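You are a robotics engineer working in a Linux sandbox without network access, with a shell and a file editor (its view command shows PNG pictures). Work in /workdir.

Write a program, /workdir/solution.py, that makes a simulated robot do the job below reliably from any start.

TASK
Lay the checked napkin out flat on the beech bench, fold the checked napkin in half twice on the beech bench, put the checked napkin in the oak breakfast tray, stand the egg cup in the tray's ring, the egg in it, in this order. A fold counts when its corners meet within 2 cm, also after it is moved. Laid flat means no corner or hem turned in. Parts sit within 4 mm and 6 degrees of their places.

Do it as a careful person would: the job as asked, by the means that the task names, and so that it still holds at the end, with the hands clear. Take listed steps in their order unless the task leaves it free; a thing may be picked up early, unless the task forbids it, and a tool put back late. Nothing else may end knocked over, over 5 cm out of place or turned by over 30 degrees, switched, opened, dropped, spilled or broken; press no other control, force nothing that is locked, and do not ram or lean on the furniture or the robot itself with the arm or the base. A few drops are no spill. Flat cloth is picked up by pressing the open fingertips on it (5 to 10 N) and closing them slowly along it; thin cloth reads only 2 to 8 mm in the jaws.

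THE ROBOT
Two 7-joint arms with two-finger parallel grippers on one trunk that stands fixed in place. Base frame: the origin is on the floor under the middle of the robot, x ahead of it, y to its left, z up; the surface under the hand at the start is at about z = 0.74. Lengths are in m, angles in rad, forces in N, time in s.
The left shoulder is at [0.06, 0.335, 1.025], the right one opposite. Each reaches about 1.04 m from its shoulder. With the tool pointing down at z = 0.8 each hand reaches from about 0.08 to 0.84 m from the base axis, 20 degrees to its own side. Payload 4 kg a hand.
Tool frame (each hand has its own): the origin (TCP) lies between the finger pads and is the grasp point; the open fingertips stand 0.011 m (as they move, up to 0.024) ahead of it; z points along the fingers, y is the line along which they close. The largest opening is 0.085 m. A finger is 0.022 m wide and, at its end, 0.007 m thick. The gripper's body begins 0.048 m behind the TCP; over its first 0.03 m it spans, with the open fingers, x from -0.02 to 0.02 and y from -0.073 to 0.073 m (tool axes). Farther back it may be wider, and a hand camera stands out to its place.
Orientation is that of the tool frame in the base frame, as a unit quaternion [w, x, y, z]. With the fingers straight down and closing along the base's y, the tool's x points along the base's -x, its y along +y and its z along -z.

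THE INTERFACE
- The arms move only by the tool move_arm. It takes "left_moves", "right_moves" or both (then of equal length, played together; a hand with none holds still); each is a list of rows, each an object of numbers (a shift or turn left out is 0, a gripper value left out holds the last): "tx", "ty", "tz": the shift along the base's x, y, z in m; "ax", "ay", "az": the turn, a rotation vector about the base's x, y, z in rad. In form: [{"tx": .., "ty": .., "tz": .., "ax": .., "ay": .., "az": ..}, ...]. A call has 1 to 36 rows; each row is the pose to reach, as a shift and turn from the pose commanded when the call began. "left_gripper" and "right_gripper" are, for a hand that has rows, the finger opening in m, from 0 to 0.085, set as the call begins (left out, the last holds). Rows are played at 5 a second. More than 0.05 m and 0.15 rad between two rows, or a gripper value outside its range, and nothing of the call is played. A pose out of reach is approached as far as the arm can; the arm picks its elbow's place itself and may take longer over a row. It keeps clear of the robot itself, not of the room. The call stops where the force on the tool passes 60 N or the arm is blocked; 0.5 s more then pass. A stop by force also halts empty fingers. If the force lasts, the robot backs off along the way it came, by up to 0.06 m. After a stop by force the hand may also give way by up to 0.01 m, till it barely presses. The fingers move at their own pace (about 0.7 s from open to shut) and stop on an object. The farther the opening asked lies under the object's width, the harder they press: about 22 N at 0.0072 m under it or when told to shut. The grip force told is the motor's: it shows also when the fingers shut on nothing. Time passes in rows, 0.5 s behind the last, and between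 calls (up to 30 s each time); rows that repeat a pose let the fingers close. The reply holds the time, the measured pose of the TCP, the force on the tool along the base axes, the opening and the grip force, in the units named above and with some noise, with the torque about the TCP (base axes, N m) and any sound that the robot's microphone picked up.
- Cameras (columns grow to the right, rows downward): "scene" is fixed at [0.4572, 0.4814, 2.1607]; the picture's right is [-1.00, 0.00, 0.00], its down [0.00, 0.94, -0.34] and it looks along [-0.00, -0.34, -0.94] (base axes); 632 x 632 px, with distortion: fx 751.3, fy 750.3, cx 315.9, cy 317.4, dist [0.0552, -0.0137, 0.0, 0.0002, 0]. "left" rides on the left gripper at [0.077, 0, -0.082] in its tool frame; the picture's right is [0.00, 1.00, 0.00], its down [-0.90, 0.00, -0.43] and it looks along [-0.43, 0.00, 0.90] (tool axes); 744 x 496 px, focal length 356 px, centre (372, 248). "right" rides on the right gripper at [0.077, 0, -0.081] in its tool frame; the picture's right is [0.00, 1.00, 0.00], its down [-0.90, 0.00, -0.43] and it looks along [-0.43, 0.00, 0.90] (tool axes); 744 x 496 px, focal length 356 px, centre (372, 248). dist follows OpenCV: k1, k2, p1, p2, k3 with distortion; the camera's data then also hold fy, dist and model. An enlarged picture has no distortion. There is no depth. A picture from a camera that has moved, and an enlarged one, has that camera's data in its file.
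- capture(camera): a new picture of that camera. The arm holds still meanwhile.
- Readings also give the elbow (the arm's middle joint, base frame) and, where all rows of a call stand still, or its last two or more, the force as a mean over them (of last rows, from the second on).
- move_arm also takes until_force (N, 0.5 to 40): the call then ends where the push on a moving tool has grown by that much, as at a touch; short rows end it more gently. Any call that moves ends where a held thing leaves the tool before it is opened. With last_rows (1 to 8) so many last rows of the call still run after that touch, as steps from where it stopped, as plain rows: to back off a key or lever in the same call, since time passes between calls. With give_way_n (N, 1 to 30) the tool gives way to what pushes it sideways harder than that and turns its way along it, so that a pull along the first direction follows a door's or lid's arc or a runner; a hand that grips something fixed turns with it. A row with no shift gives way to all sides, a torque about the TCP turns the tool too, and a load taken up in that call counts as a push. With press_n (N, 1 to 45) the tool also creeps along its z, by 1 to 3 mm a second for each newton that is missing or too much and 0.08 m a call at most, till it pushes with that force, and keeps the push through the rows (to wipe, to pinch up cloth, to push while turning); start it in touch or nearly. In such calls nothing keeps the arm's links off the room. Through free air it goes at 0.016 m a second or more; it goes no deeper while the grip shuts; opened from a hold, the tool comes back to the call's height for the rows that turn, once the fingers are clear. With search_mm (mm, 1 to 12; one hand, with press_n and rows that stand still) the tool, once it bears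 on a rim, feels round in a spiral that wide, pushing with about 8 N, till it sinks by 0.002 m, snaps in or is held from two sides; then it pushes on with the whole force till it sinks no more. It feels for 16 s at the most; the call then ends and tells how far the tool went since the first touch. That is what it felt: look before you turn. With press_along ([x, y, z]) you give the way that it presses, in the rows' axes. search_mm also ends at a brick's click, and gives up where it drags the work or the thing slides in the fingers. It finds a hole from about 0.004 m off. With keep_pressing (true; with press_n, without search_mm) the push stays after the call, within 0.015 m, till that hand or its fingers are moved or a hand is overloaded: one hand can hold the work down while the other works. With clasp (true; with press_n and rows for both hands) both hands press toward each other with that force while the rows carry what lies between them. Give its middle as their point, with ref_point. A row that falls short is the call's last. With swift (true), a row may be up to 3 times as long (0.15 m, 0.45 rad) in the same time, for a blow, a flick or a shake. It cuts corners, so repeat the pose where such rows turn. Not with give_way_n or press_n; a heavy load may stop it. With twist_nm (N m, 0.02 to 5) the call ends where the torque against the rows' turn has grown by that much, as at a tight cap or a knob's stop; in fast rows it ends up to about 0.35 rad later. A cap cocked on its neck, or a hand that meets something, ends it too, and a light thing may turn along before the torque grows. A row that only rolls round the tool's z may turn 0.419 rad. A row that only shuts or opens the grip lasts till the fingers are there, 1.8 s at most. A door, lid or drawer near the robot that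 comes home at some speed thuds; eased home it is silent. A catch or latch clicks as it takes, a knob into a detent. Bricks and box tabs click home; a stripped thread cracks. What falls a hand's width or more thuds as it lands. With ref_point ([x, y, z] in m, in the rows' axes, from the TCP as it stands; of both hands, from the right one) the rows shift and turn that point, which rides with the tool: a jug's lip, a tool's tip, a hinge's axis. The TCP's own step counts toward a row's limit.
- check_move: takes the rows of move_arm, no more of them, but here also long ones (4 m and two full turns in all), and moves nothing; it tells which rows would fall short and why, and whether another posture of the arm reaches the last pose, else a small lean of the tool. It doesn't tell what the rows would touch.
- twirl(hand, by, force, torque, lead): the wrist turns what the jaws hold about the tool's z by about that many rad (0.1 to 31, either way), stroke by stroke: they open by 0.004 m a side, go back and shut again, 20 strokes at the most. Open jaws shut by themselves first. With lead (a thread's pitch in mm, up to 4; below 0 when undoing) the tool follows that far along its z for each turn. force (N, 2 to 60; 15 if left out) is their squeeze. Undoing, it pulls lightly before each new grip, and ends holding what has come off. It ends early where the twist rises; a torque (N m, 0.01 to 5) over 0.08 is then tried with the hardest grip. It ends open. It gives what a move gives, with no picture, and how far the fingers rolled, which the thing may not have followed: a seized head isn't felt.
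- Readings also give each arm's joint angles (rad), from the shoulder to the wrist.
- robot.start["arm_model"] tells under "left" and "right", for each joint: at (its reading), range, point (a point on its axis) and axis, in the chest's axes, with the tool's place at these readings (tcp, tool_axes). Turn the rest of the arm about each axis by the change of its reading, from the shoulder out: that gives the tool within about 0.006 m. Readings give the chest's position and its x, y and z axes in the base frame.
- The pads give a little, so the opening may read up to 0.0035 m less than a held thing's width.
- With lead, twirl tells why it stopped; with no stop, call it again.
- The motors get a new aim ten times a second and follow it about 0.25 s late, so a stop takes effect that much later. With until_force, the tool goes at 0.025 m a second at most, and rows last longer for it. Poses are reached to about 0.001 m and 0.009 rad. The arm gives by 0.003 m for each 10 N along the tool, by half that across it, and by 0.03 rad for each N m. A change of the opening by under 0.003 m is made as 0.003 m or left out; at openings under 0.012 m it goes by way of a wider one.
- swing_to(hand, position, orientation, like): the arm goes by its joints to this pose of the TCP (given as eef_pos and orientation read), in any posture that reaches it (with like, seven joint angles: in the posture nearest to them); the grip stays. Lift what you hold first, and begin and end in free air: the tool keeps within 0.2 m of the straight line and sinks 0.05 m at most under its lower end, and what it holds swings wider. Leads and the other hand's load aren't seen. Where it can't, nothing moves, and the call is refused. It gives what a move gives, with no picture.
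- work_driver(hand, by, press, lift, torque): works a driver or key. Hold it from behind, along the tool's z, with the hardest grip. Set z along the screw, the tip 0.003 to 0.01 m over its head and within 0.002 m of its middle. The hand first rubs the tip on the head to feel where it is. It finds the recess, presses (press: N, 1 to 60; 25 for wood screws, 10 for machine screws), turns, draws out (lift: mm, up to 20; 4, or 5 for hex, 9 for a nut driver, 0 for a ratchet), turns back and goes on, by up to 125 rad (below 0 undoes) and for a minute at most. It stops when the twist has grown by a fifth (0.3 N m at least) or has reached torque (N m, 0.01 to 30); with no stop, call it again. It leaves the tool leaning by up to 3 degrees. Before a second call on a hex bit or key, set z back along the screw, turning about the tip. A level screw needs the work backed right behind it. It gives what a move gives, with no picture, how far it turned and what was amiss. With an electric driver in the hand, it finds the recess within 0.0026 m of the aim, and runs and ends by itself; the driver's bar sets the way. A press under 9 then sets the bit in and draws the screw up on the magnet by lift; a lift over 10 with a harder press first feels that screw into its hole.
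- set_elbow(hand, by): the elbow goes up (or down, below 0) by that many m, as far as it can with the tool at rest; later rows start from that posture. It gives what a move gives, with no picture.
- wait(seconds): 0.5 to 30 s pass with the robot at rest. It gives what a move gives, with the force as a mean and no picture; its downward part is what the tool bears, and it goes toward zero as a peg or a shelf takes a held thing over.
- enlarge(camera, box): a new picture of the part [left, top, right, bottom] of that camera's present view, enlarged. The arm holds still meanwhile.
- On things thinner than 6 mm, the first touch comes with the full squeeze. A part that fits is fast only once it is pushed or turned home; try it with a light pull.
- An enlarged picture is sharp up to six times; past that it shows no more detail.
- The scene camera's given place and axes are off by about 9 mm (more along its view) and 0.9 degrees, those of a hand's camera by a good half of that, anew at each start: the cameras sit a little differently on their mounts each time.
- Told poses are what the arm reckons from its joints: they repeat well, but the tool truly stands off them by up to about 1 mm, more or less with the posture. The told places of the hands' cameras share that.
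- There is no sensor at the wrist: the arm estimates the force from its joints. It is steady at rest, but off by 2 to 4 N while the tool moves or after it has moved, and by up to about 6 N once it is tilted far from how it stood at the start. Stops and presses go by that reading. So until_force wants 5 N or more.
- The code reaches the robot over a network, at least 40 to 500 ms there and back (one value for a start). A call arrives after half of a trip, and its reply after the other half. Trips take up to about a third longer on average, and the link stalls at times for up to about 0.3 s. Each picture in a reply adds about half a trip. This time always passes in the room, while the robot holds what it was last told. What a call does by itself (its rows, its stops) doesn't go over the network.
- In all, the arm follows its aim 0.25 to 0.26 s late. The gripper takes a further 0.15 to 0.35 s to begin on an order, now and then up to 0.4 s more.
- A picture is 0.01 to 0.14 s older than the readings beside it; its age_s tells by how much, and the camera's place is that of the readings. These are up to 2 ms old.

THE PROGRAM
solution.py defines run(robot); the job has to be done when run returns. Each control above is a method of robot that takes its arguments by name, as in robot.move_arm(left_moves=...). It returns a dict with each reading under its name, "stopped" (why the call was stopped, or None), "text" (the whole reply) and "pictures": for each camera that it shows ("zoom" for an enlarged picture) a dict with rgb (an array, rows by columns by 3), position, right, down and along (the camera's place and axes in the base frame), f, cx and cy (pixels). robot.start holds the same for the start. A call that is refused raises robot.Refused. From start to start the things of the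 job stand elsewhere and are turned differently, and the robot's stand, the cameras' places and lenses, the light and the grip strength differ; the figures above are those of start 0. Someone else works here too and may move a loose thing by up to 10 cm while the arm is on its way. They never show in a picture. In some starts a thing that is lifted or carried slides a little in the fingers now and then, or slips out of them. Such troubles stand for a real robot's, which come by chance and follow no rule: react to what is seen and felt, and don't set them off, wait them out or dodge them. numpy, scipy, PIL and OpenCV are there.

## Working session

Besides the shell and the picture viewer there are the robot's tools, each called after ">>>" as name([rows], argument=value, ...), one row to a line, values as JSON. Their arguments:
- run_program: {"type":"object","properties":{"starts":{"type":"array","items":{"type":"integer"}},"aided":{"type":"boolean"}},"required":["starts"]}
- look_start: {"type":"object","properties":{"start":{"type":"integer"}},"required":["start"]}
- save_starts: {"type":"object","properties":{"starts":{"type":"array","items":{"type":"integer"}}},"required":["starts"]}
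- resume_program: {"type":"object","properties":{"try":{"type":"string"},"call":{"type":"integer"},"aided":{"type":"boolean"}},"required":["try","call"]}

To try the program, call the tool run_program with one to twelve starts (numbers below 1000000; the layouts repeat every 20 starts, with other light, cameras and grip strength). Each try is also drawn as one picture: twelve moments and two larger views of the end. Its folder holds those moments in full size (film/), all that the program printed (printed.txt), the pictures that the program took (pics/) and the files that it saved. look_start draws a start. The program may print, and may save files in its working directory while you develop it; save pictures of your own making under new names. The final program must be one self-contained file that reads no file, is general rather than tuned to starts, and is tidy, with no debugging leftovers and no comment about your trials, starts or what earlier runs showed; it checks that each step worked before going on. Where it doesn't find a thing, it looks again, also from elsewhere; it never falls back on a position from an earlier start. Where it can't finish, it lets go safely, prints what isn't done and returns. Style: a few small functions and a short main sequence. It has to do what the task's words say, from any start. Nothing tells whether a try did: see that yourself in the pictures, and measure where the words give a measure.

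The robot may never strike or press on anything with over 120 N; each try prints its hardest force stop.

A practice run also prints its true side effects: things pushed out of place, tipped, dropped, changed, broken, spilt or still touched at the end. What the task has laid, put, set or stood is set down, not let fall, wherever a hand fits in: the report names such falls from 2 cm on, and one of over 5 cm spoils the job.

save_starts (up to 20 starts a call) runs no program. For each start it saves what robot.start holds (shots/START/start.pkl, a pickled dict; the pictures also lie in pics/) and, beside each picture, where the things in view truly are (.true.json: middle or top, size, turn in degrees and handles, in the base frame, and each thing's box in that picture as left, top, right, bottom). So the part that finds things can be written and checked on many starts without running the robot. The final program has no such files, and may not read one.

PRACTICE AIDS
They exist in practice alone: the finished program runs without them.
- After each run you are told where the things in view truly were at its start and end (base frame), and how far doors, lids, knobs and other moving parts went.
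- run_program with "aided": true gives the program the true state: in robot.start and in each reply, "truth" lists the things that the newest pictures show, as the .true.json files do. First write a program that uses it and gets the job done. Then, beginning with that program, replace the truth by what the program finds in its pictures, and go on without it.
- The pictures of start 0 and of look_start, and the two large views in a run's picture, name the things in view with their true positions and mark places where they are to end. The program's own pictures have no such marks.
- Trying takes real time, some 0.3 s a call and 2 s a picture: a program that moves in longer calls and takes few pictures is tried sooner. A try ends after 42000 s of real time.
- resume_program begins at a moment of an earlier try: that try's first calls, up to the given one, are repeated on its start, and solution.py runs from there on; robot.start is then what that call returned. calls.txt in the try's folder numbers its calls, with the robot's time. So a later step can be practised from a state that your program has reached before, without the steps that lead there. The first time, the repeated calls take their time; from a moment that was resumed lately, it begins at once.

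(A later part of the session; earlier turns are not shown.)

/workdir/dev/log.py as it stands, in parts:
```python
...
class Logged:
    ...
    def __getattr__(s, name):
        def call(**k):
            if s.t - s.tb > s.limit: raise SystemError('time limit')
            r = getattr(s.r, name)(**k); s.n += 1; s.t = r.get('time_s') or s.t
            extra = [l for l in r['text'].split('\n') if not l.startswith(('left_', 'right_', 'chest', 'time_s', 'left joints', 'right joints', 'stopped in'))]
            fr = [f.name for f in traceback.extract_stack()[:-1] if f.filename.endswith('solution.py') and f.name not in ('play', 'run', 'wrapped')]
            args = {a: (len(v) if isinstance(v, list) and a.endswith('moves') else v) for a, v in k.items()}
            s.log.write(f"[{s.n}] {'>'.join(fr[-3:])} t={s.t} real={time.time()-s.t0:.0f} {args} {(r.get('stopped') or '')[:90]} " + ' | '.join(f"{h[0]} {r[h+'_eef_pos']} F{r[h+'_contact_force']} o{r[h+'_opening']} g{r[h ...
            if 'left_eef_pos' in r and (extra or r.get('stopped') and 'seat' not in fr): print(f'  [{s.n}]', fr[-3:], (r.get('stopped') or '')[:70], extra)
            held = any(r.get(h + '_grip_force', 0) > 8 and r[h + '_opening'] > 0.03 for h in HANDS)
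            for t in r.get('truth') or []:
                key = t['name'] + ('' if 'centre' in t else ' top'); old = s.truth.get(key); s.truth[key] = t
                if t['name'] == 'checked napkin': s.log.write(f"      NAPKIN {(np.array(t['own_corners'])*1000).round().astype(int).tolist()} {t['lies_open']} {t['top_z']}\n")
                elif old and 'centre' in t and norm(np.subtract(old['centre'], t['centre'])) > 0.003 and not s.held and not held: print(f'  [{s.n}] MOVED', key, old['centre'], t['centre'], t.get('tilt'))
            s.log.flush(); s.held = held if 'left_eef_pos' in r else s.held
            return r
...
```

>>> run_program(starts=[120,121,122,123,124,125,126,127], aided=true)

```text
start 120: the program ran to its end; ended at 622 s after 261 calls; force stops 0; side effects: napkin is still touched; picture: runs/195_start120/film.png
truly, at the start (base frame, m): checked napkin middle [0.657, -0.38, 0.758], its own corners [[0.707, -0.352, 0.74], [0.75, -0.432, 0.742], [0.629, -0.442, 0.74], [0.566, -0.247, 0.741]], 27% lying open; beech bench top [0.685, 0.14, 0.74], turned -90.0 degrees; oak breakfast tray top [0.543, 0.32, 0.746], turned -90.0 degrees; egg cup middle [0.405, -0.385, 0.771], turned 0.0 degrees; boiled egg middle [0.405, -0.295, 0.777], turned 0.0 degrees; egg board middle [0.405, -0.34, 0.752], turned 0.0 degrees; oak breakfast tray middle [0.505, 0.32, 0.751], turned -90.0 degrees
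truly, at the end (base frame, m): checked napkin middle [0.225, -0.018, 0.982], its own corners [[0.265, -0.173, 1.125], [0.214, -0.193, 0.805], [0.227, 0.161, 0.82], [0.257, 0.114, 1.107]], 17% lying open; beech bench top [0.685, 0.14, 0.74], turned -90.0 degrees; oak breakfast tray top [0.543, 0.317, 0.746], turned -90.0 degrees; egg cup middle [0.405, -0.385, 0.771], turned 0.0 degrees; boiled egg middle [0.405, -0.295, 0.777], turned 0.0 degrees
[7] t=22 seen 0.27    corner
spreading the napkin: a pinch took no cloth
[25] t=58 seen 0.27    corner
[50] t=128 seen 0.54    hem
[66] t=165 seen 0.97 m0.63 [371 368 375 347] h0.83 | 0.97 [368 370 349 375] 0.758    smooth
[73] t=183 seen 0.99 m0.74 [377 372 372 368] h0.89 | 0.99 [372 374 372 374] 0.747 extent [187 306] 0.99
[93] t=228 FOLD1 [2, 4]
jut 10
  [99] MOVED oak breakfast tray [0.505, 0.32, 0.751] [0.505, 0.317, 0.751] 0
pred 7
lap 11
[109] t=264 seen 0.25 extent [188 186] 1.0
[125] t=299 seen 0.27 extent [212 209] 0.85
folding the napkin: the napkin does not lie folded in the tray
[135] t=315 seen 0.30   > fetch
   fetch
[155] t=358 seen 0.25    corner
[180] t=422 seen 0.43    corner
[205] t=489 seen 0.59    hem
[221] t=527 seen 0.90 | 0.89 [369 364 269 318] 0.769    hem
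[237] t=565 seen 0.93 | 0.92 [376 368 281 327] 0.768    hem
[253] t=602 seen 0.95 | 0.95 [376 365 313 363] 0.762    hem
END time limit

start 121: the program ran to its end; ended at 310 s after 158 calls; force stops 0; side effects: none; picture: runs/195_start121/film.png
truly, at the start (base frame, m): checked napkin middle [0.663, -0.198, 0.757], its own corners [[0.692, -0.161, 0.741], [0.765, -0.231, 0.741], [0.7, -0.305, 0.741], [0.517, -0.113, 0.741]], 31% lying open; beech bench top [0.685, 0.24, 0.74], turned -90.0 degrees; oak breakfast tray top [0.543, 0.42, 0.746], turned -90.0 degrees; egg cup middle [0.369, -0.265, 0.771], turned -38.0 degrees; boiled egg middle [0.369, -0.183, 0.777], turned 56.0 degrees; egg board middle [0.415, -0.24, 0.752], turned 0.0 degrees; oak breakfast tray middle [0.505, 0.42, 0.751], turned -90.0 degrees
truly, at the end (base frame, m): checked napkin middle [0.542, 0.417, 0.748], its own corners [[0.459, 0.327, 0.748], [0.452, 0.321, 0.748], [0.454, 0.324, 0.749], [0.46, 0.323, 0.747]], 26% lying open; beech bench top [0.685, 0.24, 0.74], turned -90.0 degrees; oak breakfast tray top [0.543, 0.417, 0.746], turned -90.0 degrees; egg cup middle [0.388, 0.471, 0.767], turned 46.0 degrees; boiled egg middle [0.388, 0.471, 0.794], turned 138.0 degrees; oak breakfast tray middle [0.505, 0.417, 0.751], turned -90.0 degrees; egg board middle [0.415, -0.24, 0.752], turned 0.0 degrees
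[6] t=12 seen 0.32    corner
[31] t=72 seen 0.60    hem
[47] t=107 seen 0.98 m0.36 [366 367 378 368] h-0.72 | 0.99 [366 365 366 375] 0.756    smooth
[54] t=122 seen 1.00 m0.84 [375 375 375 373] h0.78 | 1.0 [375 373 372 372] 0.746 match 0.71
extent [188 301] 0.98
[74] t=163 FOLD1 [4, 5]
jut 13
  [80] MOVED oak breakfast tray [0.505, 0.42, 0.751] [0.505, 0.417, 0.751] 0
pred 1
lap 9
[90] t=196 seen 0.25 extent [190 189] 0.99
[106] t=224 seen 0.25 extent [191 188] 0.99
[106] t=224 TRAY [9]
match 0.7
  [127] ['stand_in', 'lower', 'go'] stopped in row 11 (left hand): the force on the tool changed by as muc []
  [147] ['stand_in', 'lower', 'go'] stopped in row 10 (left hand): the force on the tool changed by as muc []

start 122: the program ran to its end; ended at 313 s after 158 calls; force stops 0; side effects: none; picture: runs/195_start122/film.png
truly, at the start (base frame, m): checked napkin middle [0.558, -0.334, 0.759], its own corners [[0.585, -0.296, 0.741], [0.645, -0.387, 0.741], [0.528, -0.406, 0.741], [0.434, -0.224, 0.741]], 27% lying open; beech bench top [0.585, 0.19, 0.74], turned -90.0 degrees; oak breakfast tray top [0.443, 0.37, 0.746], turned -90.0 degrees; egg cup middle [0.307, -0.345, 0.771], turned 163.0 degrees; boiled egg middle [0.314, -0.263, 0.777], turned 2.0 degrees; egg board middle [0.315, -0.308, 0.752], turned 2.0 degrees; oak breakfast tray middle [0.405, 0.37, 0.751], turned -90.0 degrees
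truly, at the end (base frame, m): checked napkin middle [0.443, 0.369, 0.748], its own corners [[0.358, 0.276, 0.748], [0.352, 0.275, 0.748], [0.353, 0.277, 0.75], [0.359, 0.277, 0.747]], 26% lying open; beech bench top [0.585, 0.19, 0.74], turned -90.0 degrees; oak breakfast tray top [0.443, 0.37, 0.746], turned -90.0 degrees; egg cup middle [0.287, 0.424, 0.767], turned 167.0 degrees; boiled egg middle [0.287, 0.424, 0.794], turned 34.0 degrees; oak breakfast tray middle [0.405, 0.37, 0.751], turned -90.0 degrees; egg board middle [0.315, -0.309, 0.752], turned 2.0 degrees
[6] t=12 seen 0.26    corner
[31] t=71 seen 0.59    hem
[47] t=106 seen 0.96 m0.69 [370 361 373 360] h0.70 | 0.96 [362 371 361 373] 0.751    smooth
[54] t=121 seen 0.99 m0.75 [376 372 370 374] h0.79 | 0.99 [371 374 374 370] 0.749 extent [189 301] 0.98
[74] t=163 FOLD1 [1, 6]
jut 16
pred 0
lap 9
[90] t=195 seen 0.26 extent [190 190] 0.99
[106] t=223 seen 0.25 extent [191 189] 0.99
[106] t=223 TRAY [7]
match 0.73
  [127] ['stand_in', 'lower', 'go'] stopped in row 11 (left hand): the force on the tool changed by as muc []
  [147] ['stand_in', 'lower', 'go'] stopped in row 10 (left hand): the force on the tool changed by as muc []

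start 123: the program ran to its end; ended at 380 s after 168 calls; force stops 0; side effects: none; picture: runs/195_start123/film.png
truly, at the start (base frame, m): checked napkin middle [0.678, -0.306, 0.758], its own corners [[0.712, -0.262, 0.74], [0.785, -0.334, 0.745], [0.676, -0.399, 0.741], [0.541, -0.22, 0.741]], 28% lying open; beech bench top [0.685, 0.19, 0.74], turned -90.0 degrees; oak breakfast tray top [0.543, 0.37, 0.746], turned -90.0 degrees; egg cup middle [0.37, -0.343, 0.771], turned -147.0 degrees; boiled egg middle [0.401, -0.243, 0.777], turned 5.0 degrees; egg board middle [0.405, -0.288, 0.752], turned 5.0 degrees; oak breakfast tray middle [0.505, 0.37, 0.751], turned -90.0 degrees
truly, at the end (base frame, m): checked napkin middle [0.537, 0.373, 0.748], its own corners [[0.452, 0.284, 0.748], [0.447, 0.278, 0.749], [0.448, 0.28, 0.75], [0.454, 0.281, 0.748]], 26% lying open; beech bench top [0.685, 0.19, 0.74], turned -90.0 degrees; oak breakfast tray top [0.543, 0.37, 0.746], turned -90.0 degrees; egg cup middle [0.387, 0.425, 0.767], turned -65.0 degrees; boiled egg middle [0.387, 0.425, 0.794], turned 80.0 degrees; oak breakfast tray middle [0.505, 0.37, 0.751], turned -90.0 degrees; egg board middle [0.405, -0.287, 0.752], turned 5.0 degrees
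[6] t=14 seen 0.29    corner
[31] t=77 seen 0.60    hem
spreading the napkin: a pinch took no cloth
[46] t=110 seen 0.58    hem
[64] t=153 seen 0.97 m0.75 [371 363 374 374] h0.71 | 0.97 [360 365 371 375] 0.753 extent [186 298] 0.99
[84] t=202 FOLD1 [3, 8]
jut 14
pred 1
lap 16
[100] t=239 seen 0.26 extent [190 188] 1.0
[116] t=273 seen 0.25 extent [192 187] 0.99
[116] t=273 TRAY [8]
match 0.73
  [137] ['stand_in', 'lower', 'go'] stopped in row 11 (left hand): the force on the tool changed by as muc []
  [157] ['stand_in', 'lower', 'go'] stopped in row 10 (left hand): the force on the tool changed by as muc []

start 124: the program ran to its end; ended at 624 s after 243 calls; force stops 0; side effects: napkin is still touched; picture: runs/195_start124/film.png
truly, at the start (base frame, m): checked napkin middle [0.65, -0.148, 0.761], its own corners [[0.682, -0.119, 0.741], [0.749, -0.198, 0.747], [0.635, -0.221, 0.764], [0.526, -0.049, 0.743]], 21% lying open; beech bench top [0.685, 0.29, 0.74], turned -90.0 degrees; oak breakfast tray top [0.543, 0.47, 0.746], turned -90.0 degrees; egg cup middle [0.408, -0.234, 0.771], turned -5.0 degrees; boiled egg middle [0.366, -0.156, 0.777], turned -52.0 degrees; egg board middle [0.411, -0.189, 0.752], turned -5.0 degrees; oak breakfast tray middle [0.505, 0.47, 0.751], turned -90.0 degrees
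truly, at the end (base frame, m): checked napkin middle [0.606, -0.169, 0.757], its own corners [[0.538, 0.069, 0.752], [0.657, -0.145, 0.742], [0.638, -0.428, 0.822], [0.666, -0.135, 0.743]], 29% lying open; beech bench top [0.685, 0.29, 0.74], turned -90.0 degrees; oak breakfast tray top [0.543, 0.47, 0.746], turned -90.0 degrees; egg cup middle [0.408, -0.234, 0.771], turned -5.0 degrees; boiled egg middle [0.366, -0.156, 0.777], turned -52.0 degrees; egg board middle [0.411, -0.189, 0.752], turned -5.0 degrees
  ['stops so far: 1']
  [202] ['pinch', 'shut', 'still']  ['stops so far: 1']
  [203] ['hang_flat', 'pinch', 'shut']  ['stops so far: 1']
  [204] ['hang_flat', 'pinch', 'shut']  ['stops so far: 1']
  [205] ['hang_flat', 'pinch', 'shut']  ['stops so far: 1']
  [206] ['pinch', 'lift', 'go']  ['stops so far: 1']
  [207] ['hang_flat', 'drape', 'go']  ['stops so far: 1']
  [208] ['hang_flat', 'drape', 'go']  ['stops so far: 1']
  [209] ['spread', 'hang_flat', 'go']  ['stops so far: 1']
  [210] ['hang_flat', 'unpinch', 'still']  ['stops so far: 1']
  [211] ['spread', 'hang_flat', 'unpinch']  ['stops so far: 1']
  [212] ['spread', 'hang_flat', 'unpinch']  ['stops so far: 1']
  [213] ['unpinch', 'lift', 'go']  ['stops so far: 1']
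   hem
  [214] ['look_at', 'travel', 'go']  ['stops so far: 1']
[215] t=548 seen 0.99 | 0.98 [374 340 349 373] 0.75   [216] ['pinch', 'travel', 'go']  ['stops so far: 1']
  [217] ['hang_flat', 'pinch', 'go']  ['stops so far: 1']
  [218] ['pinch', 'shut', 'still']  ['stops so far: 1']
  [219] ['hang_flat', 'pinch', 'shut']  ['stops so far: 1']
  [220] ['hang_flat', 'pinch', 'shut']  ['stops so far: 1']
  [221] ['hang_flat', 'pinch', 'shut']  ['stops so far: 1']
  [222] ['pinch', 'lift', 'go']  ['stops so far: 1']
  [223] ['hang_flat', 'drape', 'go']  ['stops so far: 1']
  [224] ['hang_flat', 'drape', 'go']  ['stops so far: 1']
  [225] ['spread', 'hang_flat', 'go']  ['stops so far: 1']
  [226] ['hang_flat', 'unpinch', 'still']  ['stops so far: 1']
  [227] ['spread', 'hang_flat', 'unpinch']  ['stops so far: 1']
  [228] ['spread', 'hang_flat', 'unpinch']  ['stops so far: 1']
  [229] ['unpinch', 'lift', 'go']  ['stops so far: 1']
   hem
  [230] ['look_at', 'travel', 'go']  ['stops so far: 1']
[231] t=588 seen 0.99 | 1.0 [374 340 349 374] 0.75   [232] ['open_out', 'travel', 'go']  ['stops so far: 1']
  [233] ['pinch', 'travel', 'go']  ['stops so far: 1']
  [234] ['open_out', 'pinch', 'go']  ['stops so far: 1']
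  [235] ['pinch', 'shut', 'still']  ['stops so far: 1']
  [236] ['open_out', 'pinch', 'shut']  ['stops so far: 1']
  [237] ['open_out', 'pinch', 'shut']  ['stops so far: 1']
  [238] ['open_out', 'pinch', 'shut']  ['stops so far: 1']
  [239] ['pinch', 'lift', 'go']  ['stops so far: 1']
  [240] ['spread', 'open_out', 'go']  ['stops so far: 1']
  [241] ['spread', 'open_out', 'go']  ['stops so far: 1']
  [242] ['spread', 'open_out', 'go']  ['stops so far: 1']
  [243] ['tail_spot', 'travel', 'go']  ['stops so far: 1']
   corner
END time limit

start 125: the program ran to its end; ended at 620 s after 257 calls; force stops 0; side effects: napkin is still touched; picture: runs/195_start125/film.png
truly, at the start (base frame, m): checked napkin middle [0.669, -0.277, 0.758], its own corners [[0.713, -0.242, 0.741], [0.757, -0.342, 0.742], [0.645, -0.37, 0.741], [0.58, -0.162, 0.741]], 27% lying open; beech bench top [0.685, 0.19, 0.74], turned -90.0 degrees; oak breakfast tray top [0.543, 0.37, 0.746], turned -90.0 degrees; egg cup middle [0.398, -0.35, 0.771], turned -8.0 degrees; boiled egg middle [0.411, -0.261, 0.777], turned -8.0 degrees; egg board middle [0.404, -0.305, 0.752], turned -8.0 degrees; oak breakfast tray middle [0.505, 0.37, 0.751], turned -90.0 degrees
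truly, at the end (base frame, m): checked napkin middle [0.505, 0.028, 0.742], its own corners [[0.314, -0.153, 0.741], [0.339, 0.201, 0.751], [0.697, 0.174, 0.74], [0.685, -0.134, 0.74]], 94% lying open; beech bench top [0.685, 0.19, 0.74], turned -90.0 degrees; oak breakfast tray top [0.543, 0.37, 0.746], turned -90.0 degrees; egg cup middle [0.398, -0.35, 0.771], turned -8.0 degrees; boiled egg middle [0.411, -0.261, 0.777], turned -8.0 degrees; oak breakfast tray middle [0.505, 0.37, 0.751], turned -90.0 degrees; egg board middle [0.404, -0.305, 0.752], turned -8.0 degrees
ar: 1']
  [213] ['hang_flat', 'drape', 'go']  ['stops so far: 1']
  [214] ['hang_flat', 'drape', 'go']  ['stops so far: 1']
  [215] ['spread', 'hang_flat', 'go']  ['stops so far: 1']
  [216] ['hang_flat', 'unpinch', 'still']  ['stops so far: 1']
  [217] ['spread', 'hang_flat', 'unpinch']  ['stops so far: 1']
  [218] ['spread', 'hang_flat', 'unpinch']  ['stops so far: 1']
  [219] ['unpinch', 'lift', 'go']  ['stops so far: 1']
   hem
  [220] ['look_at', 'travel', 'go']  ['stops so far: 1']
[221] t=543 seen 0.98 m0.01 [352 371 367 367] h-0.28 | 0.96 [364 350 354 359] 0.76   [222] ['smooth', 'travel', 'go']  ['stops so far: 1']
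  [223] ['spread', 'smooth', 'go']  ['stops so far: 1']
  [224] ['spread', 'smooth', 'still']  ['stops so far: 1']
  [225] ['spread', 'smooth', 'go']  ['stops so far: 1']
  [226] ['smooth', 'lift', 'go']  ['stops so far: 1']
   smooth
  [227] ['look_at', 'travel', 'go']  ['stops so far: 1']
[228] t=560 seen 0.98 m0.46 [364 374 364 372] h0.49 | 0.98 [367 354 360 357] 0.759   [229] ['smooth', 'travel', 'go']  ['stops so far: 1']
  [230] ['spread', 'smooth', 'go']  ['stops so far: 1']
  [231] ['spread', 'smooth', 'still']  ['stops so far: 1']
  [232] ['spread', 'smooth', 'go']  ['stops so far: 1']
  [233] ['smooth', 'lift', 'go']  ['stops so far: 1']
   smooth
  [234] ['look_at', 'travel', 'go']  ['stops so far: 1']
[235] t=575 seen 0.99 m0.56 [366 375 365 375] h0.59 | 0.98 [369 354 358 358] 0.758   [236] ['look_at', 'travel', 'go']  ['stops so far: 1']
  [238] ['find_tray', 'travel', 'go']  ['stops so far: 1']
  [240] ['close_look', 'travel', 'go']  ['stops so far: 1']
folding the napkin: an edge is not where it was
  [243] ['set_down', 'park', 'still']  ['stops so far: 1']
  [244] ['park', 'lift', 'go']  ['stops so far: 1']
  [245] ['park', 'travel', 'go']  ['stops so far: 1']
  [246] ['set_down', 'park', 'still']  ['stops so far: 1']
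  [247] ['park', 'lift', 'go']  ['stops so far: 1']
  [248] ['park', 'travel', 'go']  ['stops so far: 1']
  [249] ['look_at', 'travel', 'go']  ['stops so far: 1']
  [251] ['look_at', 'travel', 'go']  ['stops so far: 1']
[252] t=609 seen 0.99 m0.59 [366 375 365 375] h0.71 | 0.98 [369 354 358 358] 0.758   [253] ['pinch', 'travel', 'go']  ['stops so far: 1']
  [254] ['hang_flat', 'pinch', 'go']  ['stops so far: 1']
  [255] ['pinch', 'shut', 'still']  ['stops so far: 1']
  [256] ['hang_flat', 'pinch', 'shut']  ['stops so far: 1']
  [257] ['hang_flat', 'pinch', 'shut']  ['stops so far: 1']
   hem
END time limit

start 126: the program ran to its end; ended at 422 s after 205 calls; force stops 0; side effects: none; picture: runs/195_start126/film.png
truly, at the start (base frame, m): checked napkin middle [0.569, -0.203, 0.758], its own corners [[0.611, -0.163, 0.741], [0.642, -0.275, 0.743], [0.555, -0.325, 0.741], [0.473, -0.061, 0.741]], 26% lying open; beech bench top [0.585, 0.24, 0.74], turned -90.0 degrees; oak breakfast tray top [0.443, 0.42, 0.746], turned -90.0 degrees; egg cup middle [0.315, -0.285, 0.771], turned 0.0 degrees; boiled egg middle [0.315, -0.195, 0.777], turned 0.0 degrees; egg board middle [0.315, -0.24, 0.752], turned 0.0 degrees; oak breakfast tray middle [0.405, 0.42, 0.751], turned -90.0 degrees
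truly, at the end (base frame, m): checked napkin middle [0.439, 0.418, 0.748], its own corners [[0.356, 0.328, 0.748], [0.355, 0.327, 0.747], [0.348, 0.326, 0.756], [0.347, 0.326, 0.747]], 26% lying open; beech bench top [0.585, 0.24, 0.74], turned -90.0 degrees; egg cup middle [0.288, 0.474, 0.767], turned 170.0 degrees; boiled egg middle [0.288, 0.474, 0.794], turned 107.0 degrees; oak breakfast tray middle [0.404, 0.419, 0.751], turned -90.0 degrees; egg board middle [0.315, -0.24, 0.752], turned 0.0 degrees
[6] t=12 seen 0.26    corner
[31] t=75 seen 0.40    part hem
[47] t=112 seen 0.56    hem
[63] t=148 seen 0.97 m0.82 [379 365 368 370] h0.79 | 0.97 [372 362 369 370] 0.75    smooth
[70] t=164 seen 0.98 m0.79 [372 373 376 374] h0.63 | 0.98 [364 372 377 373] 0.749 extent [189 302] 0.97
[90] t=206 FOLD1 [5, 20]
jut 11
pred -4
lap 15
[106] t=242 seen 0.25 extent [190 192] 0.97
[122] t=271 seen 0.25 extent [190 187] 0.99
[122] t=271 TRAY [12]
  [143] ['stand_in', 'lower', 'go'] stopped in row 10 (left hand): the force on the tool changed by as muc []
placing the egg cup: the egg cup is borne too high
  [147] ['set_aside', 'lower', 'go'] stopped in row 10 (left hand): the force on the tool changed by as muc []
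  [157] MOVED egg cup [0.425, 0.073, 0.761] [0.451, 0.029, 0.761] 0
placing the egg cup: the egg cup is not between the fingers
  [174] ['stand_in', 'lower', 'go'] stopped in row 11 (left hand): the force on the tool changed by as muc []
  [194] ['stand_in', 'lower', 'go'] stopped in row 11 (left hand): the force on the tool changed by as muc []

start 127: the program ran to its end; ended at 301 s after 159 calls; force stops 0; side effects: none; picture: runs/195_start127/film.png
truly, at the start (base frame, m): checked napkin middle [0.586, -0.203, 0.758], its own corners [[0.624, -0.159, 0.741], [0.69, -0.227, 0.741], [0.589, -0.291, 0.74], [0.45, -0.105, 0.741]], 28% lying open; beech bench top [0.585, 0.24, 0.74], turned -90.0 degrees; oak breakfast tray top [0.443, 0.42, 0.746], turned -90.0 degrees; egg cup middle [0.288, -0.276, 0.771], turned 8.0 degrees; boiled egg middle [0.275, -0.187, 0.777], turned 8.0 degrees; egg board middle [0.281, -0.232, 0.752], turned 8.0 degrees; oak breakfast tray middle [0.405, 0.42, 0.751], turned -90.0 degrees
truly, at the end (base frame, m): checked napkin middle [0.441, 0.418, 0.748], its own corners [[0.357, 0.33, 0.748], [0.352, 0.324, 0.749], [0.352, 0.326, 0.75], [0.358, 0.325, 0.747]], 26% lying open; beech bench top [0.585, 0.24, 0.74], turned -90.0 degrees; oak breakfast tray top [0.443, 0.418, 0.746], turned -90.0 degrees; egg cup middle [0.286, 0.472, 0.767], turned 109.0 degrees; boiled egg middle [0.286, 0.472, 0.793], turned 107.0 degrees; oak breakfast tray middle [0.405, 0.418, 0.751], turned -90.0 degrees; egg board middle [0.281, -0.232, 0.752], turned 8.0 degrees
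[6] t=12 seen 0.28    corner
[32] t=68 seen 0.61    hem
[48] t=102 seen 0.97 m0.61 [366 368 370 360] h0.61 | 0.97 [368 365 363 375] 0.753    smooth
[55] t=117 seen 0.98 m0.59 [373 374 369 370] h0.73 | 0.98 [373 370 373 374] 0.747 extent [187 302] 0.98
[75] t=154 FOLD1 [7, 7]
jut 12
pred -1
lap 9
[91] t=188 seen 0.25 extent [186 187] 1.01
[107] t=214 seen 0.25 extent [188 185] 1.0
[107] t=214 TRAY [8]
  [128] ['stand_in', 'lower', 'go'] stopped in row 11 (left hand): the force on the tool changed by as muc []
  [148] ['stand_in', 'lower', 'go'] stopped in row 10 (left hand): the force on the tool changed by as muc []
```

```bash
cd /workdir; sed -i "s/'right joints', 'stopped in'))\]/'right joints', 'stopped in', 'stops so far'))]/; s/and 'seat' not in fr/and 'lower' not in fr/" dev/log.py; for s in 124 125; do echo == $s; sed "s/  \[[0-9]*\] \[[^]]*\]  \['stops so far: 1'\]//" runs/195_start$s/printed.txt | grep -v '^$' | cut -c1-220 | head -42; done; N=0,20 SZ=250 python3 dev/sv.py 6 0.28 survey 195_start124 195_start125
```

```text
== 124
[6] t=13 seen 0.22    corner
[32] t=78 seen 0.62    hem
spreading the napkin: a pinch took no cloth
[47] t=110 seen 0.60    part hem
[63] t=148 seen 0.89 m0.08 [351 347 370 312] h-0.96 | 0.89 [369 311 320 348] 0.763    part hem
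[79] t=190 seen 0.89 m0.17 [331 343 372 363] h-0.93 | 0.89 [366 299 315 360] 0.768   [87] ['hang_flat', 'drape', 'go'] stopped in row 11 (left hand): the arm was blocked (arm near the other ['left hand out of reach, appr
   hem
spreading the napkin: stopped in row 11 (left hand): the arm was blocked (arm near the other arm); the commanded pose is now the measured one
  [89] ['park', 'lift', 'go']  ['left hand out of reach, approached as far as the arm can: row 2 (row 2: the arm would meet the other arm; short by 0.016 m and 0.0 rad)', 'stops so far: 1']
[96] t=237 seen 0.21 
   corner
[121] t=303 seen 0.48 
   part hem
[137] t=343 seen 0.43 
   part hem
[153] t=383 seen 0.77 
   hem
[169] t=426 seen 0.83 
   hem
[185] t=466 seen 0.98 m0.02 [369 373 340 374] h-0.10 | 0.97 [374 331 347 368] 0.752 
   smooth
[192] t=487 seen 0.99 m0.18 [370 375 347 374] h-0.10 | 0.99 [374 343 345 370] 0.749 
   smooth
[199] t=506 seen 0.98 | 0.98 [374 345 345 369] 0.75 
   hem
[215] t=548 seen 0.99 | 0.98 [374 340 349 373] 0.75 
   hem
[231] t=588 seen 0.99 | 1.0 [374 340 349 374] 0.75 
   corner
END time limit
== 125
[6] t=13 seen 0.27    corner
spreading the napkin: a pinch took no cloth
[33] t=82 seen 0.38    corner
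[58] t=144 seen 0.46    part hem
[74] t=182 seen 0.43    part hem
[90] t=221 seen 0.77   [98] ['hang_flat', 'drape', 'go'] stopped in row 9 (left hand): the arm was blocked (arm near the other  ['left hand out of reach, approached as far as the arm can: row 9 (row 9: the arm would meet
   hem
spreading the napkin: stopped in row 9 (left hand): the arm was blocked (arm near the other arm); the commanded pose is now the measured one
[107] t=265 seen 0.33 
   corner
[132] t=328 seen 0.74 
   part hem
[148] t=367 seen 0.68 
   part hem
[164] t=406 seen 0.78 
   corner
[189] t=467 seen 0.62 
   hem
[205] t=505 seen 0.95 | 0.93 [330 354 350 326] 0.764 
   hem
[221] t=543 seen 0.98 m0.01 [352 371 367 367] h-0.28 | 0.96 [364 350 354 359] 0.76 
   smooth
[228] t=560 seen 0.98 m0.46 [364 374 364 372] h0.49 | 0.98 [367 354 360 357] 0.759 
   smooth
[235] t=575 seen 0.99 m0.56 [366 375 365 375] h0.59 | 0.98 [369 354 358 358] 0.758 
folding the napkin: an edge is not where it was
[252] t=609 seen 0.99 m0.59 [366 375 365 375] h0.71 | 0.98 [369 354 358 358] 0.758 
   hem
END time limit
```

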